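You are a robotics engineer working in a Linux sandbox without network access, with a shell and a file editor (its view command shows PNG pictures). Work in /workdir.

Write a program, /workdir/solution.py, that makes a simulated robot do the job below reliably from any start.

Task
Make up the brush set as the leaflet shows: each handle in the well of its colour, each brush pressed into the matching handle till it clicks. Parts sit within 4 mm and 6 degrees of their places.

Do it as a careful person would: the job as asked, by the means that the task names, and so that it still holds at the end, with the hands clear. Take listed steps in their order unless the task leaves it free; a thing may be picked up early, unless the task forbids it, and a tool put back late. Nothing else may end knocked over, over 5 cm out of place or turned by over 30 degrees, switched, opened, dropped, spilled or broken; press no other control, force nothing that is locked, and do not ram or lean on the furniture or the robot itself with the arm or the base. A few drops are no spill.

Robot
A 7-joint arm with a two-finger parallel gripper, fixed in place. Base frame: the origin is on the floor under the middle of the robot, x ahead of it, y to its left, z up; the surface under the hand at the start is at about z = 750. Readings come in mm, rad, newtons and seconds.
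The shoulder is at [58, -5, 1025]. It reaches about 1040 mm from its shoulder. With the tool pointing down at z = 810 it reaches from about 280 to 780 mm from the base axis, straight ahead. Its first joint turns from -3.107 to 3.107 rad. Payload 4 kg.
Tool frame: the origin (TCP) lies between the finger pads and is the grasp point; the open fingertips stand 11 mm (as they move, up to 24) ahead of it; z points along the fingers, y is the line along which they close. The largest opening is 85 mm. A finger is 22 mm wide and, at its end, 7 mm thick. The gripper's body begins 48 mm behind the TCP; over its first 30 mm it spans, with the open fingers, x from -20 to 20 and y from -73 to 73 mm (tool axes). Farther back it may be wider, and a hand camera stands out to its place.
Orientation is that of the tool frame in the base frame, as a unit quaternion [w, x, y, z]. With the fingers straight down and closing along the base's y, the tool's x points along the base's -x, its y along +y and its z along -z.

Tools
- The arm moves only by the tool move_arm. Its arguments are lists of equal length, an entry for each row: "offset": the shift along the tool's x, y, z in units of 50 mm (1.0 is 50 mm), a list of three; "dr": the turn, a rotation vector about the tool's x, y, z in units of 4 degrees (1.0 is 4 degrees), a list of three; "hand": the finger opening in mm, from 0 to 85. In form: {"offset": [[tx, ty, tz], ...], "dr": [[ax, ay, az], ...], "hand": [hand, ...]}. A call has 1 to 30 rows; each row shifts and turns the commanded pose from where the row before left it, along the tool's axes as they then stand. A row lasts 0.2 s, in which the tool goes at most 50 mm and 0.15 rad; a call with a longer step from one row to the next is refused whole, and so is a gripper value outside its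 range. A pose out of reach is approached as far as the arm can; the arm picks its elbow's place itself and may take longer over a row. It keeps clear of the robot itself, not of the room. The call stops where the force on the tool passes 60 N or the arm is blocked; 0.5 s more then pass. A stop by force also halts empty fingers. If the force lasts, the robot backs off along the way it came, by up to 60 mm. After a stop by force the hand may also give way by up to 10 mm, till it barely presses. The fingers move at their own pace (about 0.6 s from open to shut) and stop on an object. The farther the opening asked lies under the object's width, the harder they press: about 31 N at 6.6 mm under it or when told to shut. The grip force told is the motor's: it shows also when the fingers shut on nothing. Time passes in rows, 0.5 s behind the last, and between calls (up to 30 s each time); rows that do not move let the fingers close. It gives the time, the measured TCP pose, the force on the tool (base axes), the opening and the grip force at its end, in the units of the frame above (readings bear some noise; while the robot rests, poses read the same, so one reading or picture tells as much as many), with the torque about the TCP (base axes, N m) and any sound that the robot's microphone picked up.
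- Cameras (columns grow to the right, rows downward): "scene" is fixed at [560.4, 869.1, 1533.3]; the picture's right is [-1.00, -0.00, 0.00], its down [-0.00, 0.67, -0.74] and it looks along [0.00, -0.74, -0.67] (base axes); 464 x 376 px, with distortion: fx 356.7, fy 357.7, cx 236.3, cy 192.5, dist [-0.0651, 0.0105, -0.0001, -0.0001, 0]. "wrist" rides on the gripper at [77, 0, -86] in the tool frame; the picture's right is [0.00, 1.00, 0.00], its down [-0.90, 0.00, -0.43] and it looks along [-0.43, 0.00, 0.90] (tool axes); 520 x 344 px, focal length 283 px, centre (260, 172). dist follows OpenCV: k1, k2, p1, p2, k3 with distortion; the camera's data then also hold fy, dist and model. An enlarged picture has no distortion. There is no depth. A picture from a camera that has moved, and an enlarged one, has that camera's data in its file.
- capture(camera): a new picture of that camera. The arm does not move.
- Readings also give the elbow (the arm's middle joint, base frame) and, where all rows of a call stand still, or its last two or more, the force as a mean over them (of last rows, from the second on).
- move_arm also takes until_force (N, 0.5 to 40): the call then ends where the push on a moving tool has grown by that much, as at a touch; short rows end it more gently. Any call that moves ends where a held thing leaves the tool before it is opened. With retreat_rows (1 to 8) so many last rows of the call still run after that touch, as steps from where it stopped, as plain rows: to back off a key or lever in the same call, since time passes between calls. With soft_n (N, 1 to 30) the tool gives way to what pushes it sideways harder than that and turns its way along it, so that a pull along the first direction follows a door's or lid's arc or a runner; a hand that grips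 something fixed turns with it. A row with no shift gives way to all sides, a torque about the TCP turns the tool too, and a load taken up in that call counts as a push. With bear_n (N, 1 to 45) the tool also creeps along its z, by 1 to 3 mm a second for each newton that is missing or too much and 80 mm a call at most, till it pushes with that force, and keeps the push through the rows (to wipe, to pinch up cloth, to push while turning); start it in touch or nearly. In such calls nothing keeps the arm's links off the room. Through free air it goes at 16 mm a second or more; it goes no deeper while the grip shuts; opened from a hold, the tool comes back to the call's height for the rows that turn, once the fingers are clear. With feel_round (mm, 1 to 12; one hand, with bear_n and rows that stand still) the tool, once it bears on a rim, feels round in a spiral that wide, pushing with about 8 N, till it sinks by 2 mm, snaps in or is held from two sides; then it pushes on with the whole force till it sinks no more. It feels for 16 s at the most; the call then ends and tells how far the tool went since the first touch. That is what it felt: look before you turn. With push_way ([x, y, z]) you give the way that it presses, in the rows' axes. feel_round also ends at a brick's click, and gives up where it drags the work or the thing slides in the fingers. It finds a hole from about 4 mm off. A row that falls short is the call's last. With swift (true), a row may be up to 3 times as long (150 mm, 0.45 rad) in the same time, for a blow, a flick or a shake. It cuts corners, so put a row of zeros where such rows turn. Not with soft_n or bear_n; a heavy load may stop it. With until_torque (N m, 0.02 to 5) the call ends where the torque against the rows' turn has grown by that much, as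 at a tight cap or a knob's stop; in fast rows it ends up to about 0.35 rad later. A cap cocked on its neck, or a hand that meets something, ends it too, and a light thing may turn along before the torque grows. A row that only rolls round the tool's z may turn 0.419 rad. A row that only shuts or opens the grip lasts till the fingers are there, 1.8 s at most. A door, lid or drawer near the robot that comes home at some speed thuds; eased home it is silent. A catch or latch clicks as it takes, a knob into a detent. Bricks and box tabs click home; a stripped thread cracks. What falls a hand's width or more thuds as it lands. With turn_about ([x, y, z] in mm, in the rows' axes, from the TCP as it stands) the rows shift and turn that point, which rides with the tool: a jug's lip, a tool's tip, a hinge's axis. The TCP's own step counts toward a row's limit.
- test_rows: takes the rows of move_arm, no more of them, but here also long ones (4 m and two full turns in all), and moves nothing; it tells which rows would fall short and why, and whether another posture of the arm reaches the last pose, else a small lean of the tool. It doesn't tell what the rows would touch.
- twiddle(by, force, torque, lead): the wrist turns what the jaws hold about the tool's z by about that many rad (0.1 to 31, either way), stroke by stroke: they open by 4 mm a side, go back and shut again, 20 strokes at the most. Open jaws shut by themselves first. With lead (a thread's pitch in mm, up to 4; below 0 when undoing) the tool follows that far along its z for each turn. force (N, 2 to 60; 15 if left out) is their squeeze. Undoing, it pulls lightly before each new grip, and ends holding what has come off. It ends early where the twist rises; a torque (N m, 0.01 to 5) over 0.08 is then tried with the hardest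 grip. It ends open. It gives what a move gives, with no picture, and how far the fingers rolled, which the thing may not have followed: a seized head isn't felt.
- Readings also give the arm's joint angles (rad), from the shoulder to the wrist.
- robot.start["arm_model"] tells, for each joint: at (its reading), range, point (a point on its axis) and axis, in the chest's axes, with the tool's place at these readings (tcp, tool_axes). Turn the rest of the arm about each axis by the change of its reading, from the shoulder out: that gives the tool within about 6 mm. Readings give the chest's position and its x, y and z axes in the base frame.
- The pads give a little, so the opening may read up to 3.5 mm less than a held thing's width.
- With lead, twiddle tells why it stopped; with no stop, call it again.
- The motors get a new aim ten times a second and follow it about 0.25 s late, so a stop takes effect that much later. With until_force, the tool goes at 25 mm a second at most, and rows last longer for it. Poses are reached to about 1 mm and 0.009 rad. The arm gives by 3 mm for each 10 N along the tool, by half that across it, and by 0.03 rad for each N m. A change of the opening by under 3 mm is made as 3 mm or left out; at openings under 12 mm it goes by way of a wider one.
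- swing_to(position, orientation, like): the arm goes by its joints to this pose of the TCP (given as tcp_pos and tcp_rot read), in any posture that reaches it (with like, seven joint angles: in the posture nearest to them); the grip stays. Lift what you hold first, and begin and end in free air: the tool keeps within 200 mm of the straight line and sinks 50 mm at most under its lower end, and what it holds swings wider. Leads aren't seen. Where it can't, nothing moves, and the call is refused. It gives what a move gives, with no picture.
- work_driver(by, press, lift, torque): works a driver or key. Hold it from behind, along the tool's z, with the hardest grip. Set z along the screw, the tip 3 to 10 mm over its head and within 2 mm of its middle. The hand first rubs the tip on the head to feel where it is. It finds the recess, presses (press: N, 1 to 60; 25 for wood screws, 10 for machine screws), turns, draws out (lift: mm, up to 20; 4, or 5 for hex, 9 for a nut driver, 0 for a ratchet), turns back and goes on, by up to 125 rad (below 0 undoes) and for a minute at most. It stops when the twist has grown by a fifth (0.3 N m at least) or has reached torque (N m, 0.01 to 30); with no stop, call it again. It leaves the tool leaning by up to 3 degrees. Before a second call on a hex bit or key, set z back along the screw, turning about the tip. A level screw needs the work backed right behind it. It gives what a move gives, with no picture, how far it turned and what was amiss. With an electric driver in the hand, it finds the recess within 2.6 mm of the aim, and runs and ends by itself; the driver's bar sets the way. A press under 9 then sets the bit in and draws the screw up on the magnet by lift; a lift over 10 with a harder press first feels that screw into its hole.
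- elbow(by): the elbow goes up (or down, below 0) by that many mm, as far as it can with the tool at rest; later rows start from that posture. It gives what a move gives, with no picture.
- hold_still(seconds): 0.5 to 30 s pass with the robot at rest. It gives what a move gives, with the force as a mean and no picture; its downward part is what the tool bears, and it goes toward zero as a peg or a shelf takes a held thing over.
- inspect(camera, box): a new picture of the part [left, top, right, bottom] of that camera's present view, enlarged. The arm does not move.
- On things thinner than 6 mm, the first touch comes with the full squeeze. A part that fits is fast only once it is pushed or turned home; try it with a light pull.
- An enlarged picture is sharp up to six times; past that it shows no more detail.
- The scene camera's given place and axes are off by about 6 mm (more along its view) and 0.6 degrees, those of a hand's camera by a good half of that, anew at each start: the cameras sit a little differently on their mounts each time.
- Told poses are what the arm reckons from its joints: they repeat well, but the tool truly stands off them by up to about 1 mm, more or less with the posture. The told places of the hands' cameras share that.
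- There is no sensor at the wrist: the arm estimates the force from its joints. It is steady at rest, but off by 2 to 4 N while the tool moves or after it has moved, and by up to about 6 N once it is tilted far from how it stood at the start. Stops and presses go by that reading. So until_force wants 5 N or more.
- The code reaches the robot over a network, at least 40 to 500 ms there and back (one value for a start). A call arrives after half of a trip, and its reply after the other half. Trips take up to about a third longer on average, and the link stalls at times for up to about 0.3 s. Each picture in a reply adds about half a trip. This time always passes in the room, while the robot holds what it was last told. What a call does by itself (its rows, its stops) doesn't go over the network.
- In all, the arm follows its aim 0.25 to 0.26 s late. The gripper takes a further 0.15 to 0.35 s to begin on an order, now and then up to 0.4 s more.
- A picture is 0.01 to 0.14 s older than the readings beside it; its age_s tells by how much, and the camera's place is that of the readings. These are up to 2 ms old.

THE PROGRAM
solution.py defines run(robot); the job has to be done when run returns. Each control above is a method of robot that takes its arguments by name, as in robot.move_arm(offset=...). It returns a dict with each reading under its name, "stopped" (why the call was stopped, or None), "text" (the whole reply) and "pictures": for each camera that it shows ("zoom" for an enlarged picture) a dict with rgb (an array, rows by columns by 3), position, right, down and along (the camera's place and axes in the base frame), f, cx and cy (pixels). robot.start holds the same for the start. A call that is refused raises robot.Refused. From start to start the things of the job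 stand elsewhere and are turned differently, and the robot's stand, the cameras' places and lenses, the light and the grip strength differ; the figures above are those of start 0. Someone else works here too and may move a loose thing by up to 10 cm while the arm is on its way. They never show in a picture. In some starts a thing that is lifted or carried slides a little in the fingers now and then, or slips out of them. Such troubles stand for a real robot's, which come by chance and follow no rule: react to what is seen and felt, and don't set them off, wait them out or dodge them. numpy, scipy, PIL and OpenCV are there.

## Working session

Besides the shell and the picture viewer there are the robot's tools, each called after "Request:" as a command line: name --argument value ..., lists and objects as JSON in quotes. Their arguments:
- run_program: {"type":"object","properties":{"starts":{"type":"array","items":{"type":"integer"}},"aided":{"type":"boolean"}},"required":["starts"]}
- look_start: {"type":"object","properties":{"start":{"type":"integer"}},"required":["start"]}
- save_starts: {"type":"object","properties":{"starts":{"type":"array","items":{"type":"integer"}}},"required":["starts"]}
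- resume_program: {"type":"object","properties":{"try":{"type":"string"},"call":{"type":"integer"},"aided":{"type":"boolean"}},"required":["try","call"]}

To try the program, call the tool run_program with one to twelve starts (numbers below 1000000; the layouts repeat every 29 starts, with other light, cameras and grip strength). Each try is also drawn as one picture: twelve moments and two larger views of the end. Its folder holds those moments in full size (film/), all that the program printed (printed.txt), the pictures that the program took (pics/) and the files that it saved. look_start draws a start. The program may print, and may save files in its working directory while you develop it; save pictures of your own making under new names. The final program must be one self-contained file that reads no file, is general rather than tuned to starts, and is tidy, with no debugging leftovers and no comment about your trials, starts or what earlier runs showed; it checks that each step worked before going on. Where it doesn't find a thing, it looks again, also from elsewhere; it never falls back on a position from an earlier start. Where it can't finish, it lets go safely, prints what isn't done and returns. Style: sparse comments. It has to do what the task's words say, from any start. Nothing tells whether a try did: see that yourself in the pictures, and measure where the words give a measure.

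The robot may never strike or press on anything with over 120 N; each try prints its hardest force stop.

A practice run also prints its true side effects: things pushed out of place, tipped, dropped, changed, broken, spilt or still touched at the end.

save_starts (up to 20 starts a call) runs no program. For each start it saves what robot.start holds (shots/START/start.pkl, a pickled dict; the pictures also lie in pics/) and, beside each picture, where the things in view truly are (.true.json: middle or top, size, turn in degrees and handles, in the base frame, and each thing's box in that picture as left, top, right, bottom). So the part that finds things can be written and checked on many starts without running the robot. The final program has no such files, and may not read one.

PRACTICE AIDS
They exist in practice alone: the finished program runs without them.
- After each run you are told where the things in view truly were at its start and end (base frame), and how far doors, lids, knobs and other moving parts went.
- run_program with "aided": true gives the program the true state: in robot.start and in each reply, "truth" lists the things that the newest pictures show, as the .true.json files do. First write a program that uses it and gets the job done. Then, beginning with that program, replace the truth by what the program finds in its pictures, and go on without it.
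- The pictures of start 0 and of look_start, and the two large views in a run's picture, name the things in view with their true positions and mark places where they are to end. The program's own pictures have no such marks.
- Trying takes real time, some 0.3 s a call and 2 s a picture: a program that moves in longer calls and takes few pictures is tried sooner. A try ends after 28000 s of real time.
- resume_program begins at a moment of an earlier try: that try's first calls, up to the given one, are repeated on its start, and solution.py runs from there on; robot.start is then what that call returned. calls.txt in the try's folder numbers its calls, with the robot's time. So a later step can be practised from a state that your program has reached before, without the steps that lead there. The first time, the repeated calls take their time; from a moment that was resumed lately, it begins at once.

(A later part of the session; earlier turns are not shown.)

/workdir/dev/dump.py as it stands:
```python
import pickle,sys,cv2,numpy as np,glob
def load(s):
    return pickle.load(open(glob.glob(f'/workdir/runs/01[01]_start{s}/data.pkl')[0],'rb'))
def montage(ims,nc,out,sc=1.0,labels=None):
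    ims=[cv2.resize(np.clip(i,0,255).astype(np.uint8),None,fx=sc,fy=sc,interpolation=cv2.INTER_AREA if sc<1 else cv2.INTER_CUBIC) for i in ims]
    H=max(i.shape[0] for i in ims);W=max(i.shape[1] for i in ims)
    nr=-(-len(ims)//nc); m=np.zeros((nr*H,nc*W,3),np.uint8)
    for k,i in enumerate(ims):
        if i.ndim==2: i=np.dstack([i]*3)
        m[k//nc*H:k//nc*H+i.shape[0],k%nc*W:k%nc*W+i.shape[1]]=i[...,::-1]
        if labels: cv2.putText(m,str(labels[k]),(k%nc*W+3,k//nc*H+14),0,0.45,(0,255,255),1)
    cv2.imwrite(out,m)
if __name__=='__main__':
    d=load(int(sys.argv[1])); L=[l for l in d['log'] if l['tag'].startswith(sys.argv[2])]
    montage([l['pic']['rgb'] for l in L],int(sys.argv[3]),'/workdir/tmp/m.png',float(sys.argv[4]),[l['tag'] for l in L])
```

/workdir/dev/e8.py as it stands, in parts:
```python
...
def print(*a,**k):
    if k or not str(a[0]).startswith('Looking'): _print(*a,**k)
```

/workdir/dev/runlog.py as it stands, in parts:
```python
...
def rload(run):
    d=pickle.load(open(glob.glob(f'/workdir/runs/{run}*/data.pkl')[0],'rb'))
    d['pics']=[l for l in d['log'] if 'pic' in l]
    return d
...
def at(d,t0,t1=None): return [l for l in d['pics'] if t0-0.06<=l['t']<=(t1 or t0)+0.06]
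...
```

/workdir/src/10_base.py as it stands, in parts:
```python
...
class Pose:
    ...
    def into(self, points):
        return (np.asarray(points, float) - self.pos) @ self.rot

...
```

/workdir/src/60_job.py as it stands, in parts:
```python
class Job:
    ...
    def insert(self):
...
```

```bash
cd /workdir && cat src/50_plan.py
```

```text
class Terrain:
    """Height maps in the kit frame of all that the hand has to keep clear of, one for each margin."""

    MARGINS = (1.5, 3.0, 5.0, 8.0, 12.0)
    ORIGIN, SHAPE = vec(-720, -760), (900, 1520)

    def __init__(self, kit, boxes, parts):
        self.kit = kit
        blocks = [(kit.into(box.lid), 0.0) for box in boxes + [Box(kit, *BACKDROP)]]
        blocks += [(kit.into(part.rings(slab, 16)), 0.6) for part in parts for slab in part.slabs]
        self.maps = [self.draw(blocks, margin) for margin in self.MARGINS]

    def draw(self, blocks, margin):
        heights = np.zeros(self.SHAPE, np.float32)
        tops = [points[:, 2].max() + rise * margin for points, rise in blocks]
        for index in np.argsort(tops):
            hull = cv2.convexHull((blocks[index][0][:, :2] - self.ORIGIN)[:, ::-1].round().astype(np.int32))
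            cv2.fillConvexPoly(heights, hull, tops[index])
            cv2.polylines(heights, [hull], True, tops[index], int(2 * margin))
        return heights

    def gaps(self, points, level=-1):
        """The height of each point over what is under it."""
        local = self.kit.into(points)
        row, col = (np.clip(local[..., k] - self.ORIGIN[k] + 0.5, 0, self.SHAPE[k] - 1).astype(int) for k in (0, 1))
        return local[..., 2] - self.maps[level][row, col]

    def margins(self, places, rots, skin):
        """For each pose of the hand, the widest margin that it keeps; 0 for none."""
        kept, alive = np.zeros(len(places)), np.arange(len(places))
        points = places[:, None] + skin @ rots.transpose(0, 2, 1)
        for level, margin in enumerate(self.MARGINS):
            alive = alive[self.gaps(points[alive], level).min(1, initial=99) > min(margin - 1.5, 1.5)]
            kept[alive] = margin
        return kept


@dataclass
class Plan:
    merit: float
    held: Part
    pose: Pose
    opening: float
    target: Part


def seat(kit, brush, colour):
    """The part as it is to end."""
    height = WELL_FLOOR + (HANDLE_LENGTH - PLUG_LENGTH if brush else 0)
    return Part(brush, colour, kit.out([WELL_X, well_y(colour), height]), UP)


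def grip_merit(held):
    """How well the pads have a part that lies so in the tool frame; None if not at all."""
    x, _, z = held.at(np.arange(held.length)).T
    if ((z < held.radius * abs(held.axis[0]) - 40) & (abs(x) < 24 + held.radius)).any():
        return None
    x, _, z = held.at(np.arange(*((COLLAR[0][0], COLLAR[1][0]) if held.grasp == "collar" else held.body))).T
    tip = finger_tip(held.width)
    inset = np.min([11 - abs(x), tip - z, z - tip + 37], 0)
    chord = (inset > 1).sum()
    return min(chord, 26) / 8 + min(inset.max(), 8) / 3 if inset.max() >= 3 and chord >= 7 else None


def holds(part, angles, best_angle):
    """Ways to have the part in the hand, with merits. At angles from 0 to 90 its foot is on the camera's side."""
    places = (18.5,) if part.grasp == "collar" else (100, 90, 80, 70) if part.brush else (57, 50, 43, 35, 24, 13)
    for angle, place, depth in product(angles, places, (5, 11, 16, 19, 20.5, 22, 23.5, 25)):
        axis = vec(-np.sin(np.radians(angle)), 0, -np.cos(np.radians(angle)))
        held = replace(part, foot=depth * UP - place * axis, axis=axis)
        if merit := grip_merit(held):
            yield merit - abs(abs(angle) - best_angle) / 20 - abs(place - places[0]) / 60, held


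def spare_holds(part):
    """For a part whose sides are hemmed in: a brush by its collar, a handle by its ends."""
    if part.brush:
        yield from holds(replace(part, grasp="collar"), np.outer((1, -1), (75, 90, 105, 120, 135)).flat, 90)
    for sign, x, z in () if part.brush else product((1, -1), (0, -4, 4, -7, 7), (9, 11, 13)):
        held = replace(part, foot=vec(x, -sign * part.length / 2, z), axis=vec(0, sign, 0), grasp="ends")
        yield grip_merit(held) - 2, held


def stances(held, part, opening, terrain, arm, like=None):
    """Poses of the hand that have the held part where the part is, with their merits, best first."""
    side = across(held.axis)[0]
    own = np.array([np.cross(side, held.axis), side, held.axis])
    rolls = np.radians(np.arange(0, 360, 5))
    sides = np.column_stack([np.cos(rolls), np.sin(rolls)]) @ across(part.axis)
    rots = np.stack([np.cross(sides, part.axis), sides, 0 * sides + part.axis], -1) @ own
    places = part.foot - rots @ held.foot
    slack = np.minimum(arm.slack(places, rots), arm.slack(places + 90 * UP, rots))
    usable = (slack > 10) & (slack < 475) & (rots[:, 2, 2] < -0.33) & (abs(rots[:, 2, 1]) < 0.6)
    places, rots, slack = places[usable], rots[usable], slack[usable]
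    margins = terrain.margins(places, rots, hand_skin(opening, held.width))
    merits = np.interp(margins, terrain.MARGINS, (-6, -3, -1.3, -0.4, 0)) - 2 * abs(rots[:, 2, 1])
    merits -= np.interp(slack, (10, 40, 90, 400, 475), (2.5, 0.5, 0, 0, 2.5))
    if like is not None:
        merits -= 0.1 * np.linalg.norm(rots - like, axis=(1, 2))
    return [(merits[i], Pose(places[i], rots[i])) for i in np.argsort(-merits) if margins[i]]


def plans(part, ways, targets, terrain, arm, least):
    """Plans with at least that merit to take the part to one of the targets, best first."""
    found = []
    for merit, held in sorted(ways, key=lambda way: -way[0]):
        if merit < max([least] + [plan.merit - 0.2 for plan in found]):
            break
        picks = [(worth - penalty, pose, held.width + extra) for extra, penalty in ((15, 0), (9, 1.5))
                 for worth, pose in stances(held, part, held.width + extra, terrain, arm, arm.aim.rot)]
        for target in targets if picks else ():
            places = stances(held, target, held.width + RELEASE, terrain, arm)
            if places:
                found += [Plan(merit + places[0][0] + worth, held, pose, opening, target) for worth, pose, opening in picks]
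                break
    return sorted((plan for plan in found if plan.merit > least), key=lambda plan: -plan.merit)


def parking_spots(part, upright, terrain, arm):
    """The part at free, flat spots near the robot, lying with its foot away from it or upright; roomiest first."""
    spots = []
    room = np.mgrid[-50:51:6, -50:51:6, 0:1].reshape(3, -1).T
    for x, y in product(range(-400, -80, 20), range(-300, 301, 20)):
        middle = terrain.kit.out([x, y, 0])
        outward = (middle - arm.shoulder) * [1, 1, 0]
        axis = UP if upright else -unit(outward)
        ground = middle + np.outer([-0.5, 0, 0.5], axis * [1, 1, 0]) * part.length
        gaps = terrain.gaps(ground[:, None] + room, 0)
        uneven = abs(gaps - gaps[1, len(room) // 2]) > 1
        clear = np.min(np.broadcast_to(np.linalg.norm(room, axis=1), uneven.shape)[uneven], initial=70)
        floor = middle - gaps[1, len(room) // 2] * UP
        if floor[2] < TABLE_Z + BOARD_TOP + 5 and clear > part.radius + 10:
            foot = floor if upright else floor + part.radius * UP - axis * part.length / 2
            spots.append((clear - abs(np.linalg.norm(outward) - 520) / 8, replace(part, foot=foot, axis=axis)))
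    return [spot for _, spot in sorted(spots, key=lambda entry: -entry[0])[:12:3]]
```

```bash
cd /workdir && cat src/60_job.py
```

```text
class Job:
    ORDER = [(brush, colour) for brush in (False, True) for colour in range(6)]
    TRIES = 8

    def __init__(self, robot):
        self.robot = robot
        self.arm = Arm(robot)
        camera = View(robot.start["pictures"]["wrist"]).camera
        self.eye = Pose(self.arm.pose.into(camera.pos), self.arm.pose.rot.T @ camera.rot)
        self.mount, self.gain = np.zeros(6), np.ones(3)
        self.kit, self.boxes = None, []
        self.parts, self.held = {}, None
        self.seated, self.secured = set(), set()
        self.tries, self.doubts = Counter(), Counter()

    # Looking

    def view(self, picture):
        view = View(picture, self.mount, self.gain)
        view.boxes = self.boxes
        mask_fingers(view, self.arm.pose, self.arm.opening)
        if self.boxes:
            view.hide(self.kit.out([[LABEL_X + x, y, STAND_TOP] for x in (-12, 12) for y in (-134, 134)]))
        dbg_picture(self, picture)
        return view

    def look(self):
        return self.view(self.robot.capture(camera="wrist")["pictures"]["wrist"])

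    def zoom(self, wide, points, margin=10.0):
        """An enlarged picture of the points and what is round them."""
        uv = np.clip(wide.project(points), 0, wide.size)
        extent = (np.ptp(uv, axis=0) + 2 * margin * wide.scale(points.mean(0))) / wide.size
        half = np.clip(extent.max(), 1 / 6, 1) * wide.size / 2
        middle = np.clip((uv.min(0) + uv.max(0)) / 2, half, wide.size - half)
        box = np.round([*(middle - half), *(middle + half)]).astype(int).tolist()
        return self.view(self.robot.inspect(camera="wrist", box=box)["pictures"]["zoom"])

    def facing(self, target, rot, distance):
        """The pose from which the camera has the target a little above its picture's middle."""
        ray = rot @ self.eye.rot @ unit(vec(0, -0.12, 1))
        return Pose(target - distance * ray - rot @ self.eye.pos, rot)

    def overhead(self, x, y, yaw=0.0):
        """A pose high over that place of the kit, leaning outward as far as the reach asks."""
        place = self.kit.out([x, y, 240])
        bearing = heading(place - self.arm.shoulder)
        rots = [aimed(bearing, lean) @ turn(UP * (bearing - self.kit.yaw - yaw + 0.15)) for lean in np.arange(0, 0.7, 0.08)]
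        return Pose(place, next((rot for rot in rots if self.arm.slack(place, rot) > 30), rots[-1]))

    def views_from(self, poses):
        views = []
        for pose in poses:
            if self.travel(pose) or self.go_home() and self.travel(pose):
                views.append(self.look())
        return views

    def find_kit(self):
        for _ in range(3):
            score, self.kit = find_stand(View(self.robot.capture(camera="scene")["pictures"]["scene"]))
            if score > 0.6:
                break
            self.arm.shift(60 * UP - 100 * unit(self.arm.aim.pos * [1, 1, 0]))
        else:
            raise Trouble("the stand is nowhere in sight")
        self.go_home()
        rots = [aimed(self.kit.yaw, np.radians(lean)) @ turn(UP * np.radians(yaw))
                for lean, yaw in ((35, 170), (25, 105), (25, 50), (32, 8), (8, 8))]
        views = self.views_from(self.facing(self.kit.out(STAND_TOP * UP), rot, 280) for rot in rots)
        self.mount, self.kit = calibrate(views, self.kit)
        self.gain = white_balance(views, self.kit)
        self.boxes = [Box(self.kit, *box) for box in (BOARD, *RACKS, STAND)]
        dbg("kit", self.kit.pos.round(1), self.mount.round(3), self.gain.round(2))

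    def survey(self):
        """Finds all loose parts; for those that don't show, it looks again from other sides."""
        self.parts = {key: self.parts[key] for key in self.seated}
        wanted = [key for key in self.ORDER if key not in self.seated]
        cells = self.kit.out(np.moveaxis(np.mgrid[-520:115:5, -560:480:5, 4:135:5], 0, -1))
        views, found = [], {}
        for stations in SURVEYS:
            views += self.views_from(self.overhead(*station) for station in stations)
            if len(self.boxes) == 4 and (carton := find_carton(views, self.kit)):
                self.boxes.append(carton)
            for view, part in product(views, self.parts.values()):
                view.hide(part.rings([(0, part.radius), (part.length, part.radius)], grow=3))
            found = find_parts(views, cells, wanted)
            if len(found) == len(wanted):
                break
        self.parts.update(found)
        dbg("survey", len(views), [(p.name, self.kit.into(p.foot).round().tolist(), p.axis.round(1).tolist()) for p in found.values()])

    # Moving

    def terrain(self, *without):
        parts = [part for key, part in self.parts.items() if key not in without]
        return Terrain(self.kit, self.boxes, parts)

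    def skin(self):
        hand = hand_skin(round(self.arm.opening), round(max(self.arm.hand, self.arm.opening)))
        return np.vstack([hand, self.held.skin]) if self.held else hand

    def route(self, goal, winding, terrain, room):
        """Straight up, over all that is in the way with so much room, and straight down to the goal."""
        poses = [self.arm.aim] + between(self.arm.aim, goal, winding, 40.0, arc=True)
        skin = self.skin()
        heights = np.array([pose.pos[2] + max(0, room - terrain.gaps(pose.out(skin)).min()) for pose in poses])
        heights = ndimage.maximum_filter1d(heights, 3)
        heights = np.minimum(np.maximum.accumulate(heights), np.maximum.accumulate(heights[::-1])[::-1])
        over = [pose.at_height(height) for pose, height in zip(poses, heights)]
        stops = [self.arm.aim, over[0], *over, over[-1], goal]
        return [pose for start, end in zip(stops, stops[1:]) for pose in between(start, end, step=45.0)]

    def travel(self, goal, then=()):
        """Goes to the goal, if the arm can, and could go on from there through the further poses."""
        terrain = self.terrain()
        for room, choice in product((25, 12) if self.held else (12,), range(2)):
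            path = self.route(goal, self.arm.windings(goal)[choice], terrain, room)
            if self.arm.can_follow(path + list(then)):
                if self.arm.follow(path):
                    return True
                if self.arm.stopped != OUT_OF_REACH:
                    raise Trouble(self.arm.stopped)
        dbg("no way", goal.pos.round(), self.arm.slack(goal.pos, goal.rot))
        return False

    def go_home(self):
        """High over the near side of the board, in a posture that has room to all sides."""
        bearing = heading(self.kit.out([-100, 0, 0]) - self.arm.shoulder)
        home = Pose(self.arm.shoulder + turn(UP * bearing) @ vec(400, 0, 55), aimed(bearing - 1, 0))
        if self.arm.aim.pos[2] < home.pos[2] - 60:
            self.travel(home) or self.travel(Pose(home.pos, self.arm.aim.rot)) or self.arm.shift(120 * UP)
        return self.arm.swing(home, [float(bearing), 0.2, 0.0, 1.5, 0.0, 1.4, np.pi - 1])

    def reach_any(self, options):
        """Goes to the first goal that the arm can get to, if need be by way of the home posture; gives its index."""
        for attempt in range(2):
            for index, (goal, *then) in enumerate(options):
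                if self.travel(goal, then):
                    return index
            if options and not attempt:
                self.go_home()
        raise Trouble("no way to get there")

    def above(self, pose, least):
        """The pose raised until the hand is clear of everything, and at least so far."""
        gap = self.terrain().gaps(pose.out(self.skin())).min()
        return pose.moved(UP * max(least, 12 - gap))

    # Taking

    def sight_room(self, held):
        """How far under its foot the camera still sees, up to the height at which the hand hovers."""
        rays = self.eye.into(held.at(-np.arange(HOVER + 1)))
        return (rays[:, 1] / rays[:, 2] > -0.53).sum() - 1

    def direct_plans(self, part, least):
        ways = [way for way in holds(part, range(10, 71, 10), 30) if self.sight_room(way[1]) >= 10]
        return plans(part, ways, [seat(self.kit, *part.key)], self.terrain(part.key), self.arm, least)

    def parking_plans(self, part, least, *without):
        terrain = self.terrain(part.key, *without)
        upright = not part.brush and part.axis[2] > 0.95
        angles = (15, 30, 45) if upright else [sign * angle for angle in range(45, 136, 15) for sign in (1, -1)]
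        ways = list(holds(part, angles, 30) if upright else chain(holds(part, angles, 90), spare_holds(part)))
        return plans(part, ways, parking_spots(part, upright, terrain, self.arm), terrain, self.arm, least)

    def blockers(self, part, least):
        """The loose neighbours that keep the hand from the part, those first that do so alone."""
        near = [key for key, other in self.parts.items() if key != part.key and key not in self.seated
                and other.distance(part.middle) < 160]
        near.sort(key=lambda key: self.parts[key].distance(part.middle))
        if not near or not self.parking_plans(part, least, *near):
            return []
        return sorted(near[:5], key=lambda key: not self.parking_plans(part, least, key))

    def examine(self, part, options):
        """Measures the part from beside and from above one of the poses that would take it."""
        self.arm.grip(85.0)
        routes = []
        for plan in options[:8]:
            over = self.above(plan.pose, 70)
            sides = [self.above(over.moved(side * plan.pose.rot[:, 1]), 0) for side in (-70, 70)]
            side = max(sides, key=lambda pose: min(self.arm.slack(pose.pos, pose.rot), 30) - pose.pos[2] / 3
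                       - np.linalg.norm(pose.pos - self.arm.aim.pos) / 20)
            routes.append((side, over, plan.pose))
        over = routes[self.reach_any(routes)][1]
        wides = [self.look()]
        zooms = [self.zoom(wides[0], part.skin)]
        self.travel(over)
        wides.append(self.look())
        zooms.append(self.zoom(wides[1], part.skin))
        part = fit_resting(fit_part(part, wides, (12, 8, 4)), zooms, (4, 2, 1, 1))
        score = agreement(part, zooms)
        dbg("examine", part.name, score, part.gap(self.parts[part.key]), dbg_truth(self, part))
        if not score > 0.5:
            raise Trouble(f"the {part.name} is not where it was")
        self.parts[part.key] = part if part.brush else right_way_round(part, zooms)
        self.check_neighbours(wides)

    def check_neighbours(self, views):
        for key, part in self.parts.items():
            if key not in self.seated and agreement(part, views) < 0.15 and self.doubts[key] < 2:
                self.parts[key] = fit_resting(fit_part(part, views, (15, 10, 6)), views, (4, 2, 1))
                dbg("neighbour", part.name, part.gap(self.parts[key]), agreement(self.parts[key], views), dbg_truth(self, self.parts[key]))
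                if not (agreement(self.parts[key], views) > 0.65 and part.gap(self.parts[key]) < 25):
                    self.doubts[key] += 1
                    self.parts[key] = part
                    raise Trouble(f"the {part.name} has moved")

    def take(self, key, planner, least):
        """Picks the part up by the planner's best plan; gives the plan, or None if none has the least merit."""
        options = planner(self.parts[key], least)
        for _ in range(3):
            if not options:
                return None
            self.examine(self.parts[key], options)
            options = planner(self.parts[key], least - 1)
            near = [plan for plan in options if np.linalg.norm(plan.pose.rot - self.arm.aim.rot) < 0.6
                    and plan.merit > options[0].merit - 1.5]
            options = near or options
            if near:
                break
        if not options:
            return None
        part = self.parts[key]
        self.arm.grip(options[0].opening)
        options = [plan for plan in options if plan.opening == self.arm.hand][:8]
        plan = options[self.reach_any([(self.above(plan.pose, 25), plan.pose) for plan in options])]
        dbg("plan", part.name, round(plan.merit, 1), plan.held.foot.round(), plan.held.axis.round(2), plan.opening, plan.held.grasp)
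        if not self.arm.home_in(self.above(plan.pose, 25)):
            raise Trouble(f"the hand does not get over the {part.name}")
        self.arm.shift(UP * (plan.pose.pos[2] - self.arm.pose.pos[2]), 5.0, until_force=8)
        if self.arm.pose.pos[2] > plan.pose.pos[2] + 3:
            raise Trouble(f"the hand met something beside the {part.name}")
        self.arm.grip(0.0)
        if not -5 < self.arm.opening - plan.held.width < 3:
            raise Trouble(f"the fingers missed the {part.name}")
        held = part.into(self.arm.pose)
        axis = plan.held.axis if plan.held.grasp == "ends" else unit(held.axis * [1, 0, 1])
        self.held = replace(plan.held, foot=held.middle * [1, 0, 1] - axis * held.length / 2, axis=axis)
        del self.parts[key]
        if not self.arm.shift(20 * UP, 5.0, until_force=15):
            raise Trouble(f"the {part.name} did not come away")
        return plan

    # Putting down

    def held_view(self, wide, points, margin):
        """An enlarged view for the held part, without its glossy top, the ragged sides of bristles, or its twin."""
        view, part = self.zoom(wide, points, margin), self.held.out(self.arm.pose)
        view.tint[(view.tint < PLAIN) & (view.tint != part.colour)] = PLAIN
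        view.hide(part.rings([(part.length - 8, part.radius), (part.length + 15, part.radius)]))
        for side in (-1, 1) if part.brush else ():
            strip = part.rings([(BRISTLES[0] - 5, 0.4 * part.radius), (part.length, 0.4 * part.radius)])
            view.hide(strip + side * part.radius * self.arm.pose.rot[:, 1])
        if part.brush and (False, part.colour) in self.seated:
            view.hide(seat(self.kit, False, part.colour).rings(HANDLE_RINGS, grow=1.5))
        return view

    def measure_held(self, wide):
        """Measures the part in the fingers anew; it may have slid or swung."""
        part = self.held.out(self.arm.pose)
        views = [self.held_view(wide, part.skin, 25)]
        guesses = [self.held.slid(slide, swing).out(self.arm.pose)
                   for slide, swing in product(range(-24, 25, 3), np.arange(-0.6, 0.61, 0.06))]
        guesses.sort(key=lambda guess: guess.gap(part) / 300 - agreement(guess, views, 0))
        views.append(self.held_view(wide, guesses[0].rings([(0, 10), (30, 10)]), 4))
        fits = [fit_part(guess, views, reaches, part, (4.0, 10.0, 0.2))
                for guess in guesses[:5] for reaches in ((1, 1, 1), (3, 1.5, 1, 1))]
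        fitted = max(fits, key=lambda fit: snugness(fit, views[1]) - fit.gap(part) / 200)
        unmoved = fit_part(fitted, views, (1, 1, 1), part, (1.5, 1.5, 0.04))
        dbg("held", round(agreement(fitted, views, 0), 2), (fitted.into(self.arm.pose).foot - self.held.foot).round(1), round(snugness(fitted, views[1]), 2), round(snugness(unmoved, views[1]), 2), dbg_truth(self, fitted))
        if unmoved.gap(part) < 4 and snugness(unmoved, views[1]) > snugness(fitted, views[1]) - 0.1:
            fitted = unmoved
        if agreement(fitted, views, 0) < 0.2:
            raise Trouble(f"the {part.name} does not show in the hand")
        self.held = fitted.into(self.arm.pose)

    def measure_mouth(self, wide):
        """The middle of the opening that the held part is to enter."""
        handle = seat(self.kit, False, self.held.colour)
        if not self.held.brush:
            return handle.at(STAND_TOP - WELL_FLOOR)
        close = self.zoom(wide, handle.rings([(HANDLE_LENGTH, 15)]), 12)
        handle = fit_part(handle, [close], (3, 1.5, 1, 1), doubt=(0.8, 1.3, 0.01))
        dbg("socket", (handle.at(70) - seat(self.kit, *handle.key).at(70)).round(1), agreement(handle, [close], 0), dbg_truth(self, handle))
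        if agreement(handle, [wide]) < 0.1:
            self.seated.discard(handle.key)
            raise Trouble(f"the {handle.name} is not in its well")
        return handle.at(HANDLE_LENGTH)

    def lined_up(self, point):
        """The pose, as near as can be to the present one, that has the held part upright with its foot at the point."""
        rot = turn(np.cross(self.arm.aim.rot @ self.held.axis, UP)) @ self.arm.aim.rot
        return Pose(point - rot @ self.held.foot, rot)

    def carry(self, target, lift):
        """Takes the held part to so far above the target, the last bit by feel. False if it touches something."""
        options = stances(self.held, target, self.held.width + RELEASE, self.terrain(), self.arm, self.arm.aim.rot)
        routes = [(pose.moved((lift + 20) * UP), pose) for _, pose in options[:8]]
        self.arm.home_in(routes[self.reach_any(routes)][0], 2.0)
        return self.arm.shift(-20 * UP, 5.0, until_force=7)

    def foot_height(self):
        return self.arm.pose.out(self.held.foot)[2]

    def hover(self, target, depth):
        """Brings the held part over its place and measures it there; gives the picture."""
        for _ in range(3):
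            planned = self.held
            if not self.carry(target, depth + max(self.sight_room(planned), 8)):
                self.arm.shift(15 * UP)
            self.expect_held()
            wide = self.look()
            self.measure_held(wide)
            if self.held.gap(planned) < 6:
                break
        return wide

    def enter(self, mouth, depth):
        """Lowers the held part into the opening by feel. False, and clear again, if it lands on the rim."""
        if not self.arm.home_in(self.lined_up(mouth + 5 * UP), tip=self.held.foot):
            return False
        dbg("aligned", (self.arm.pose.out(self.held.foot) - mouth).round(1), (self.arm.pose.rot @ self.held.axis).round(3))
        self.arm.shift(UP * (mouth[2] - depth - 0.5 - self.foot_height()), 3.0, until_force=7)
        dbg("pushed", round(mouth[2] - self.foot_height(), 1), self.arm.force, bool(self.arm.stopped))
        self.expect_held()
        if mouth[2] - self.foot_height() > 0.55 * depth:
            return True
        self.arm.shift(UP * (mouth[2] + 7 - self.foot_height()))
        return False

    def press(self):
        """Presses the brush on, harder each time, until it clicks."""
        start = self.foot_height()
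        for force in PRESSES:
            if not self.arm.clicked and self.foot_height() > start - 10:
                self.arm.shift(-(force + 4) * UP, 2.0, until_force=force)
                dbg("press", round(start - self.foot_height(), 1), self.arm.force, self.arm.clicked, force)
                if not self.arm.clicked:
                    self.expect_held()
        return self.arm.clicked

    def insert(self):
        target = seat(self.kit, *self.held.key)
        depth = PLUG_LENGTH if target.brush else STAND_TOP - WELL_FLOOR
        self.arm.clicked = False
        for nudges in NUDGES:
            mouth = self.measure_mouth(self.hover(target, depth))
            ahead = unit(self.arm.aim.rot[:, 2] * [1, 1, 0])
            entered = any(self.enter(mouth + far * ahead + side * np.cross(UP, ahead), depth) for far, side in nudges)
            if entered and (not target.brush or self.press()):
                return
        raise Trouble(f"the {target.name} would not go in")

    def holding(self):
        return bool(self.held) and self.arm.opening > self.held.width - 5

    def expect_held(self):
        if not self.holding():
            raise Trouble(f"the {self.held.name} slipped out")

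    def let_go(self, part):
        """Opens the fingers round the part that now rests as given, and rises clear of it."""
        self.arm.line(self.arm.aim.at_height(max(self.arm.aim.pos[2], self.arm.pose.pos[2])))
        self.arm.grip(self.held.width + RELEASE)
        self.parts[part.key], self.held = replace(part, grasp="body"), None
        self.arm.line(self.above(self.arm.aim, 25), 10.0)

    def in_place(self, key, wide):
        """False if the part is seen not to stand in its place."""
        wanted = seat(self.kit, *key)
        views = [self.zoom(wide, wanted.skin)]
        part = fit_part(wanted, views, (6, 3, 1.5, 1), doubt=(0.7, 2.0, 0.05))
        score = agreement(part, views)
        dbg("confirm", wanted.name, score, (part.foot - wanted.foot).round(1), part.axis.round(3), dbg_truth(self, part))
        return np.isnan(score) or score > 0.35 and abs(part.foot[2] - wanted.foot[2]) < 5

    def set_down(self, spot):
        if self.carry(spot, 0):
            self.arm.shift(-10 * UP, 2.0, until_force=6)
        self.let_go(spot)

    def park(self, key, least):
        """Lays the part on a free spot; False if there is no way with the least merit."""
        if plan := self.take(key, self.parking_plans, least):
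            self.set_down(plan.target)
        return bool(plan)

    def place(self, key, least):
        """Puts the part in its place; False if there is no way with the least merit."""
        if plan := self.take(key, self.direct_plans, least):
            self.insert()
            self.let_go(plan.target)
            if not (self.arm.clicked or self.in_place(key, self.look())):
                raise Trouble(f"the {plan.target.name} is not in its place")
            self.seated.add(key)
        return bool(plan)

    # The job

    def could_roll_off(self, part):
        """Whether the part lies on the board so near its edge that a small roll would take it over."""
        board, centre = Box(self.kit, *BOARD), part.at(part.length / 2 + 4 * part.brush)
        height = centre[2] - part.radius - self.kit.pos[2]
        beside = centre + np.outer([-ROLL, ROLL], np.cross(part.axis, UP))
        return abs(part.axis[2]) < 0.15 and abs(height - BOARD_TOP) < 5 and board.top_at(beside).min() < board.lid[0, 2] - 1

    def secure(self):
        """Lays what could roll off the board on a safe spot."""
        for key in [key for key, part in self.parts.items() if key not in self.secured and self.could_roll_off(part)]:
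            dbg("secure", self.parts[key].name)
            self.secured.add(key)
            self.park(key, FAIR_MERIT - 3)

    def advance(self, key):
        """Brings the part to its place, or else lays it or a neighbour where it can be taken better."""
        name = Part(*key, UP, UP).name
        if key not in self.parts:
            raise Trouble(f"the {name} is not in sight")
        for least in (FAIR_MERIT, -np.inf) if self.tries[key] % 3 else (-np.inf,):
            if self.place(key, least) or self.park(key, least):
                return
            if any(self.park(blocker, least) for blocker in self.blockers(self.parts[key], least)):
                return
        raise Trouble(f"no way to take the {name}")

    def free_hand(self):
        """Sets down what is held, on a free spot or else right below, and rises with open fingers."""
        if self.holding():
            upright = not self.held.brush and self.held.axis[2] < -0.6
            for spot in parking_spots(self.held, upright, self.terrain(), self.arm):
                with suppress(Trouble):
                    if self.holding():
                        self.set_down(spot)
        if self.holding():
            self.arm.shift(UP * (TABLE_Z - self.arm.aim.pos[2]), 10.0, until_force=7)
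        self.held = None
        self.arm.grip(min(85.0, self.arm.opening + 12))
        self.arm.line(self.above(self.arm.aim, 40), 15.0)
        self.arm.grip(85.0)

    def next_key(self):
        return next((key for key in self.ORDER if key not in self.seated and self.tries[key] < self.TRIES
                     and (not key[0] or (False, key[1]) in self.seated)), None)

    def assemble(self):
        self.survey()
        settled = True
        while key := self.next_key():
            self.tries[key] += 1
            try:
                if not settled:
                    self.free_hand()
                    self.survey()
                settled = True
                self.secure()
                self.advance(key)
            except (Trouble, self.robot.Refused) as trouble:
                print("Looking again:", trouble)
                dbg("TROUBLE", trouble)
                settled = False

    def review(self):
        """The parts that show in their places when the stand is seen from the front."""
        self.arm.grip(85.0)
        rots = [aimed(self.kit.yaw, np.radians(lean)) @ turn(UP * 0.15) for lean in (25, 35, 15)]
        self.reach_any([[self.facing(self.kit.out([WELL_X, 0, 100]), rot, 330)] for rot in rots])
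        wide = self.look()
        tops = [key for key in sorted(self.seated) if key[0] or (True, key[1]) not in self.seated]
        return self.seated - {key for key in tops if not self.in_place(key, wide)}

    def work(self):
        self.find_kit()
        try:
            self.assemble()
        finally:
            self.free_hand()
        self.seated = self.review()
        self.go_home()


def run(robot):
    job = Job(robot)
    try:
        job.work()
    except (Trouble, robot.Refused) as trouble:
        print("Giving up:", trouble)
    dbg_end(job)
    undone = [Part(*key, UP, UP).name for key in job.ORDER if key not in job.seated]
    print("Not in place: " + ", ".join(undone) if undone else "The brush set is made up.")
```

```bash
cd /workdir && cat dev/dbg.py dev/runlog.py dev/fake.py dev/drops.py dev/e8.py dev/summ.py; ls runs | tail -20; nproc
```

```text
import pickle as _pk, os as _os, time as _time
_LOG=[]; _STATE={'truth':{}, 't':0}
def dbg(*a):
    with open('log.txt','a') as f: print('%6.1f'%_STATE['t'],*[round(x,2) if isinstance(x,float) else x for x in a],file=f)
    _LOG.append(dict(note=a[0]))
def dbg_reply(arm,reply):
    _STATE['t']=reply['t']
    if reply['stopped'] or 'heard' in reply['text'] or 'short' in reply['text']:
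        dbg('  reply',reply['stopped'],[l for l in reply['text'].split('\n') if 'heard' in l or 'short' in l][:2],arm.pose.pos.round(),arm.force)
def dbg_picture(job,picture):
    _LOG.append(dict(pic={k:(cv2.imencode('.png',v)[1] if k=='rgb' else v) for k,v in picture.items()},tcp=job.arm.pose.pos,rot=job.arm.pose.rot,opening=job.arm.opening,t=_STATE['t'],truth=dict(_STATE['truth']),
        held=job.held and (job.held.key,job.held.foot,job.held.axis),parts={k:(p.foot,p.axis) for k,p in job.parts.items()}))
def dbg_truth(job,part):
    t=_STATE['truth'].get(COLOURS[part.colour]+(' tube brush' if part.brush else ' brush handle'))
    return '' if t is None else 'err %s tilt %.0f/%d'%((part.middle-t['centre']).round(1),np.degrees(np.arccos(np.clip(part.axis[2],-1,1))),t['tilt'])
def dbg_end(job):
    _pk.dump(dict(log=_LOG,mount=job.mount,gain=job.gain,kit=job.kit and (job.kit.pos,job.kit.rot)),open('data.pkl','wb'))
class _Spy:
    def __init__(s,r): s.r=r
    def __getattr__(s,n):
        f=getattr(s.r,n)
        if n not in('capture','inspect'): return f
        def g(**k):
            o=f(**k)
            if n=='capture': _STATE['truth']={}
            _STATE['truth'].update({t['name']:t for t in o.get('truth',[])}); return o
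        return g
_run=run
def run(robot):
    t=_time.process_time()
    try: _run(_Spy(robot))
    finally: dbg('cpu',_time.process_time()-t)
def dbg_sync(arm):
    e=arm.pose.pos-arm.aim.pos; r=rotvec(arm.pose.rot@arm.aim.rot.T)
    with open('sync.txt','a') as f: print('%6.1f'%_STATE['t'],arm.aim.pos.round(),e.round(1),r.round(3),arm.joints.round(2),arm.stopped[:20],file=f)
from env import *
def rload(run):
    d=pickle.load(open(glob.glob(f'/workdir/runs/{run}*/data.pkl')[0],'rb'))
    d['pics']=[l for l in d['log'] if 'pic' in l]
    return d
def rview(d,l,boxes=True):
    p=dict(l['pic']); p['rgb']=cv2.imdecode(p['rgb'],1)
    v=View(p,d['mount'],d['gain']); mask_fingers(v,Pose(l['tcp'],l['rot']),l['opening'])
    if boxes and d['kit']:
        kit=Pose(*d['kit']); hide_labels(v,kit); v.boxes=scene_boxes(kit)
    return v
def at(d,t0,t1=None): return [l for l in d['pics'] if t0-0.06<=l['t']<=(t1 or t0)+0.06]
def heldof(l):
    k,f,a=l['held']; return Part(k[0],k[1],f,a).out(Pose(l['tcp'],l['rot']))
def partsof(l): return {k:Part(k[0],k[1],*v) for k,v in l['parts'].items()}
if __name__=='__main__':
    d=rload(sys.argv[1]); L=at(d,float(sys.argv[2]),float(sys.argv[3])); ims=[]
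    for l in L:
        v=rview(d,l); P=list(partsof(l).values())+([heldof(l)] if l['held'] else [])
        ims.append(draw(v,P))
        if 'm' in sys.argv[4:]: ims.append(draw(v,P,True))
    n=len(ims); nc=2 if n<=4 else 3 if n<=9 else 4
    montage(ims,nc,'/workdir/tmp/m.png',min(1,1500/520/nc),[l['t'] for l in L for _ in range(len(ims)//len(L))])
from runlog import *
import types
class FakeRobot:
    def __init__(s,start): s.start=pickle.load(open(f'/workdir/shots/{start%29}/start.pkl','rb')); s.start.setdefault('stopped',None); s.start.setdefault('text','')
def fakejob(run,start,t):
    d=rload(run); l=[l for l in d['pics'] if l['t']<=t+.06][-1]
    j=Job(FakeRobot(start)); j.kit=Pose(*d['kit']); j.boxes=scene_boxes(j.kit); j.parts=partsof(l); j.arm.aim=j.arm.pose=Pose(l['tcp'],l['rot']); j.mount=d['mount']
    return j
def show(j,P,n=6):
    for p in P[:n]:
        print(' merit %.1f'%p.merit,'held',p.held.foot.round(),p.held.axis.round(2),'grip %.1f'%grip_merit(p.held),'open',p.opening,'slack %.0f'%j.arm.slack(p.pose.pos,p.pose.rot),'z',(p.pose.rot[:,2]@j.kit.rot).round(2),'y',(p.pose.rot[:,1]@j.kit.rot).round(2))
import sys,glob,re,itertools
for f in sorted(glob.glob(f'/workdir/runs/{sys.argv[1]}*/log.txt')):
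    ev=[]
    for l in open(f):
        w=l.split()
        if w[1]=='DROP': ev.append('\n  %s %s%s %s:'%(w[0],w[2][:3],w[3][0],re.sub(r'[ .]+',' ',l[l.index('['):].strip())))
        elif w[1]=='TROUBLE' and 'purpose' not in l:
            m=' '.join(w[2:]); m=re.sub(r'(the )?(\w\w\w)\w* (b|h)(rush|andle)',r'\2\3',m).replace('is not in sight','?').replace('no way to take','X').replace('is not where it was','gone')
            ev.append(m[:34])
        elif w[1]=='plan' and w[-1]!='body': ev.append(w[-1])
    out=' '.join(k+('*%d'%n if n>1 else '')+('' if k[0]=='\n' else ';') for k,n in ((k,len(list(g))) for k,g in itertools.groupby(ev)))
    L=out.split('\n'); print('==',f.split('/')[-2],len(L)-1,'drops',L[0]); print('\n'.join(l for l in L[1:] if not l.strip().endswith(':')))


# ---- stress test: every part is dropped once on its way
_dropped=set(); _travel=Job.travel
def _drop_travel(self,goal,then=()):
    if self.held and self.held.key not in _dropped:
        rng=np.random.default_rng(int(abs(self.arm.pose.pos.sum())*1000)%2**31)
        for winding in self.arm.windings(goal):
            path=self.route(goal,winding,self.terrain(),25)
            if self.arm.can_follow(path+list(then)):
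                _dropped.add(self.held.key); w=min(85,self.held.width+14)
                way=np.cumsum([np.linalg.norm(a.pos-b.pos)+8 for a,b in zip([self.arm.aim]+path,path)])
                n=int(np.searchsorted(way,rng.uniform(0,way[-1])))
                if n>20: self.arm.follow(path[:n-10]); path=path[n-10:]; n=10
                path=path[:n+4]; rows=self.arm.rows(path); n=max(0,n-1)
                rows['hand']=[0.]*n+[w]*(len(path)-n)
                self.arm.take(self.robot.move_arm(**rows)); self.arm.aim=self.arm.pose
                self.arm.grip(w); self.arm.shift(40*UP)
                dbg('DROP',self.held.name,self.kit.into(path[min(n+1,len(path)-1)].out(self.held.middle)).round())
                self.held=None
                raise Trouble('dropped on purpose')
    return _travel(self,goal,then)
Job.travel=_drop_travel
_print=print
def print(*a,**k):
    if k or not str(a[0]).startswith('Looking'): _print(*a,**k)
import sys,glob,re,numpy as np
num=lambda s:[float(x) for x in re.findall(r'-?\d+\.?\d*(?:e[-+]\d+)?|nan',s)]
for f in sorted(glob.glob(f'/workdir/runs/{sys.argv[1]}*/log.txt')):
    L=open(f).read().split('\n'); out=[]; name=''; fmax=0; ex=0;pl=0; tilt=0
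    for l in L:
        w=l.split()
        if len(w)<2: continue
        k=w[1]; n=num(l[6:]); t=w[0]
        if k=='plan':
            name=' '.join(w[2:4]); pl+=1
            if n[0]<1: out.append(f'{t} weakplan {name} {n[0]}')
        if k=='examine':
            ex+=1
            if not n[0]>.7 or (len(n)>4 and np.linalg.norm(n[2:5])>3): out.append(l[:90].strip())
        if k=='held' and (n[0]<.5 or np.linalg.norm(n[1:4])>4.5): out.append(name+' '+re.sub(' +',' ',l[:120]))
        if k=='pushed' and n[0]<10: out.append(f'{t} MISS {name} {n[0]}')
        if k=='aligned' and np.hypot(*n[:2])>1.2: out.append(l.strip()[:60])
        if k=='press':
            fmax=max(fmax,n[3])
            if 'False' in l: out.append(f'{t} noclick {name} {n[0]} {n[3]}')
        if k=='confirm':
            if not n[0]>.55 or abs(n[3])>2.5: out.append(re.sub(' +',' ',l[:70]))
            if 'tilt' in l: tilt=max(tilt,n[-1])
        if k in('TROUBLE','neighbour','secure') or 'thud' in l or 'short' in l: out.append(l.strip()[:130])
        if k=='survey' and n[0]>11: out.append(l[:20])
    print('==',f.split('/')[-2],'examines',ex,'picks',pl,'noway',sum('no way' in l for l in L),'fmax',fmax,'tilt',tilt,L[-2][:25]); 
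    for o in out: print('   ',o)
017_start27
017_start3
017_start30
017_start35
017_start41
017_start42
017_start43
017_start49
017_start57
017_start8
018_start31
018_start33
018_start34
018_start36
018_start37
018_start38
018_start44
018_start45
018_start54
018_start71
2
```

```bash
cd /workdir && cat tmp/t33.py; cat dev/env.py; ls runs/018_*36*/ 2>/dev/null; ls runs | grep ^018
```

```text
import sys; sys.path.insert(0,'/workdir/dev')
from fake import *
for run,s,t,key in (('017_start42',42,700,(True,2)),('017_start10',10,646,(True,5)),('017_start49',49,100,(False,0))):
    j=fakejob(run,s,t)
    if key not in j.parts:
        d=rload(run); j.parts[key]=[partsof(l)[key] for l in d['pics'] if key in l['parts']][-1]
    p=j.parts[key]; print(run,j.kit.into(p.foot).round(),p.axis.round(2))
    for pl in (j.direct_plans,j.parking_plans):
        t0=time.time(); P=pl(p,-np.inf); print(round(time.time()-t0,1),[x.held.grasp for x in P[:2]]); show(j,P,2)
import sys,glob,pickle,time
sys.path.insert(0,'/workdir/dev')
for _f in sorted(glob.glob('/workdir/src/[0-9]*.py')): exec(compile(open(_f).read(),_f,'exec'))
from dump import load,montage
def dbg(*a): pass
dbg_reply=dbg_picture=dbg_truth=dbg_sync=dbg
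SETS=(16,13,14,19,28,20,6,7,26,12,2,21)
def gain_of(d):
    if 'gain' not in d:
        kit=Pose(*d['kit']); d['gain']=white_balance([View(l['pic'],d['mount']) for l in d['log'] if l['tag']=='cal'],kit)
    return d['gain']
def mkview(d,l):
    v=View(l['pic'],d['mount'],gain_of(d)); mask_fingers(v,Pose(l['tcp'],l['rot']),l['opening']); return v
def views_of(d,tag): return [mkview(d,l) for l in d['log'] if l['tag'].startswith(tag)]
PAL=np.array([[255,0,0],[255,128,0],[255,255,0],[0,255,0],[0,80,255],[200,0,255],[40,40,40],[110,110,110]])
def hide_labels(v,kit):
    v.hide(kit.out([[LABEL_X+a*13,b*135,STAND_TOP] for a in(-1,1) for b in(-1,1)]))
def draw(v,parts,mask=False,k=1):
    im=(PAL[v.tint] if mask else v.rgb).astype(np.uint8).copy()
    if k>1: im=cv2.resize(im,None,fx=k,fy=k,interpolation=cv2.INTER_NEAREST if mask else cv2.INTER_CUBIC)
    for p in parts:
        for u in v.project(outline(v,p)[0])*k: 
            if 0<=u[0]<im.shape[1] and 0<=u[1]<im.shape[0]: im[int(u[1]),int(u[0])]=255 if mask else (0,255,255)
    return im
def crop(v,im,c,r,k=1):
    u=(v.project(c)*k).astype(int); im=np.pad(im,((r,r),(r,r),(0,0))); return im[u[1]:u[1]+2*r,u[0]:u[0]+2*r]
def scene_boxes(kit): return [Box(kit,*b) for b in (BOARD,*RACKS,STAND,((-230,390,0),(-10,630,110)))]
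def prep(d,tag):
    kit=Pose(*d['kit']); V=views_of(d,tag)
    for v in V: hide_labels(v,kit); v.boxes=scene_boxes(kit)
    return V
def found(s): return {k:Part(k[0],k[1],*v) for k,v in pickle.load(open('/workdir/tmp/found.pkl','rb'))[s].items()}
def tname(p): return COLOURS[p.colour]+(' tube brush' if p.brush else ' brush handle')
calls.txt
data.pkl
film
film.png
log.txt
pics
printed.txt
solution.py
sync.txt
018_start31
018_start33
018_start34
018_start36
018_start37
018_start38
018_start44
018_start45
018_start54
018_start71
```

```bash
cd /workdir && python3 dev/drops.py 018; for s in 36 71 54; do echo == $s; grep -n "DROP\|TROUBLE" runs/018_start$s/log.txt | grep -v purpose | cut -c1-110 | uniq -f3 | head -40; done
```

```text
== 018_start31 12 drops 
  1121.5 orab [-165 -256 193 ]: orab ?*7; 
  1874.2 yelb [-34 -72 165 ]: collar; 
  2078.4 greb [ -9 -132 181 ]: X greb*7; 
== 018_start33 12 drops 
  234.9 orah [-275 124 148 ]: ends; 
  951.6 redb [-13 -74 181 ]: redb gone; X redb*6; 
  1545.9 orab [-31 -56 192 ]: orab ?*7; 
  2344.0 yelb [ -53 -105 152 ]: collar; 
  2935.5 purb [ 6 -233 118 ]: no way to get there*2;
== 018_start34 12 drops 
  1529.3 yelb [ -95 -176 126 ]: collar; 
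== 018_start36 12 drops 
  123.7 redh [-204 67 57 ]: the fingers missed redh; 
  1005.1 redb [-20 -99 181 ]: X redb*7; 
  1717.3 yelb [ -55 -116 148 ]: yelb ?*7; 
  2528.9 blub [-51 -14 209 ]: blub ?*7; 
== 018_start37 12 drops 
  936.3 redb [ -45 -171 130 ]: collar; 
  1542.5 greb [ 8 -23 192 ]: no way to get there*2; X greb*2; no way to get there;
== 018_start38 11 drops 
  349.5 orah [-33 76 126 ]: ends; 
  1093.3 redb [ 7 59 185 ]: X redb*7; 
  1766.4 yelb [ -2 -3 192 ]: no way to get there; X yelb; no way to get there*4; X yelb; 
  2633.9 greb [ 5 -51 193 ]: purb ?*8;
== 018_start44 12 drops 
  1158.4 redb [ 8 87 192 ]: X redb*7; 
  1761.5 orab [-173 -262 158 ]: collar; 
  1962.6 yelb [-18 -38 181 ]: X yelb; yelb ?*3; X yelb; yelb ?; no way to get there; 
  3365.0 purb [-70 -79 169 ]: purb ?*7;
== 018_start45 12 drops 
  1131.3 redb [ -35 -150 130 ]: collar; 
  1733.4 greb [ 5 -51 192 ]: stopped in row 20: the arm was blo*2; collar; 
  2167.1 purb [ -62 -134 168 ]: purb ?*7;
== 018_start54 12 drops 
  281.4 orah [-34 97 118 ]: ends; 
  1011.0 redb [ 8 88 192 ]: X redb*7; 
  1696.8 yelb [ -9 -24 184 ]: X yelb*7; 
  2481.6 purb [-270 -284 74 ]: purb ?*7;
== 018_start71 10 drops 
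  277.2 orah [ 14 96 140 ]: X orah*7; 
  1207.7 bluh [-106 64 81 ]: bluh gone; 
  1447.8 purh [ 4 -10 155 ]: no way to get there*7; 
  2111.9 redb [ -27 -124 132 ]: redb ?*7; 
  3054.6 yelb [ -7 -10 186 ]: yelb ?*7; 
  3959.7 greb [ 8 -23 192 ]: X greb*7; 
== 36
5: 123.7 DROP red handle [-204.   67.   57.]
10: 202.3 TROUBLE the fingers missed the red handle
20: 324.9 DROP orange handle [-60.  97. 101.]
31: 448.6 DROP yellow handle [-154.  151.  150.]
42: 578.2 DROP green handle [-70.  39. 104.]
53: 706.9 DROP blue handle [-32.  22. 134.]
67: 879.5 DROP purple handle [-53.  65. 112.]
78:1005.1 DROP red brush [-20. -99. 181.]
81:1044.4 TROUBLE no way to take the red brush
98:1480.1 DROP orange brush [-129. -213.  225.]
103:1582.4 DROP green brush [-134.  -22.   65.]
116:1717.3 DROP yellow brush [ -55. -116.  148.]
119:1801.8 TROUBLE the yellow brush is not in sight
145:2528.9 DROP blue brush [-51. -14. 209.]
148:2611.0 TROUBLE the blue brush is not in sight
164:3247.4 DROP purple brush [-290. -164.   58.]
== 71
5: 130.5 DROP red handle [-165.  176.  103.]
16: 277.2 DROP orange handle [ 14.  96. 140.]
19: 331.7 TROUBLE no way to take the orange handle
35: 900.2 DROP yellow handle [  8.  23. 123.]
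46:1053.3 DROP green handle [  8. -23. 123.]
57:1207.7 DROP blue handle [-106.   64.   81.]
61:1291.6 TROUBLE the blue handle is not where it was
71:1447.8 DROP purple handle [  4. -10. 155.]
82:1537.1 TROUBLE no way to get there
144:2111.9 DROP red brush [ -27. -124.  132.]
147:2209.4 TROUBLE the red brush is not in sight
164:3054.6 DROP yellow brush [ -7. -10. 186.]
167:3150.7 TROUBLE the yellow brush is not in sight
184:3959.7 DROP green brush [  8. -23. 192.]
187:4056.2 TROUBLE no way to take the green brush
203:4912.9 DROP blue brush [-13. -90. 181.]
== 54
7: 139.4 DROP red handle [-111.  191.  100.]
18: 281.4 DROP orange handle [-34.  97. 118.]
32: 475.0 DROP yellow handle [  5. 198.  94.]
43: 608.7 DROP green handle [-83.   7. 104.]
54: 741.9 DROP blue handle [  8. -69. 123.]
65: 870.5 DROP purple handle [-288.   86.   72.]
77:1011.0 DROP red brush [  8.  88. 192.]
81:1082.7 TROUBLE no way to take the red brush
98:1554.6 DROP orange brush [-196. -281.  114.]
111:1696.8 DROP yellow brush [ -9. -24. 184.]
114:1742.3 TROUBLE no way to take the yellow brush
130:2211.4 DROP green brush [ -36. -219.  130.]
143:2347.9 DROP blue brush [-115. -101.  101.]
157:2481.6 DROP purple brush [-270. -284.   74.]
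160:2570.2 TROUBLE the purple brush is not in sight
```

```bash
cd /workdir && python3 dev/runlog.py 018_start36 1720 1801 && sed -n 116,122p runs/018_start36/log.txt | cut -c1-400; cat > tmp/tr.py <<'E'
import sys; sys.path.insert(0,'/workdir/dev')
from runlog import *
d=rload(sys.argv[1]); kit=Pose(*d['kit']); name=sys.argv[4]
for l in at(d,float(sys.argv[2]),float(sys.argv[3])):
    for n,t in l['truth'].items():
        if name in n and ('handle' in n)==(len(sys.argv)>5): print(l['t'],n,kit.into(t['centre']).round(),t.get('tilt'),t.get('box'))
E
python3 tmp/tr.py 018_start36 1720 1801 yellow
```

```text
1717.3 DROP yellow brush [ -55. -116.  148.]
1717.3 TROUBLE dropped on purpose
1801.8 survey 20 [('green brush', [-48.0, -16.0, 24.0], [-0.6, -0.8, -0.0]), ('blue brush', [-232.0, 130.0, 18.0], [-0.9, -0.5, -0.0]), ('purple brush', [-282.0, -218.0, 17.0], [-0.5, 0.9, -0.0]), ('red brush', [113.0, -170.0, -3.0], [-0.0, 1.0, 0.1])]
1801.8 TROUBLE the yellow brush is not in sight
1894.8 survey 20 [('green brush', [-48.0, -16.0, 25.0], [-0.6, -0.8, -0.0]), ('blue brush', [-232.0, 130.0, 19.0], [-0.9, -0.5, -0.0]), ('purple brush', [-282.0, -218.0, 17.0], [-0.5, 0.9, -0.0]), ('red brush', [113.0, -170.0, -3.0], [-0.0, 1.0, 0.1])]
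1894.8 TROUBLE the yellow brush is not in sight
1987.7 survey 20 [('green brush', [-48.0, -16.0, 25.0], [-0.6, -0.8, -0.0]), ('blue brush', [-232.0, 130.0, 18.0], [-0.9, -0.5, -0.0]), ('red brush', [113.0, -170.0, -2.0], [-0.0, 1.0, 0.1]), ('purple brush', [-282.0, -218.0, 17.0], [-0.5, 0.9, -0.0])]
1730.8 yellow tube brush [-242.  102.   22.] 90 None
1733.8 yellow tube brush [-242.  102.   22.] 90 None
1736.6 yellow tube brush [-242.  102.   22.] 90 None
1739.7 yellow tube brush [-242.  102.   22.] 90 None
1742.5 yellow tube brush [-242.  102.   22.] 90 None
1745.8 yellow tube brush [-242.  102.   22.] 90 None
1748.8 yellow tube brush [-242.  102.   22.] 90 None
1752.2 yellow tube brush [-242.  102.   22.] 90 None
1754.9 yellow tube brush [-242.  102.   22.] 90 None
1758.8 yellow tube brush [-242.  102.   22.] 90 None
1762.3 yellow tube brush [-242.  102.   22.] 90 None
1775.1 yellow tube brush [-242.  102.   22.] 90 None
1778.2 yellow tube brush [-242.  102.   22.] 90 None
1780.8 yellow tube brush [-242.  102.   22.] 90 None
1784.6 yellow tube brush [-242.  102.   22.] 90 None
1788.0 yellow tube brush [-242.  102.   22.] 90 None
1792.3 yellow tube brush [-242.  102.   22.] 90 None
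1795.3 yellow tube brush [-242.  102.   22.] 90 None
1798.2 yellow tube brush [-242.  102.   22.] 90 None
```

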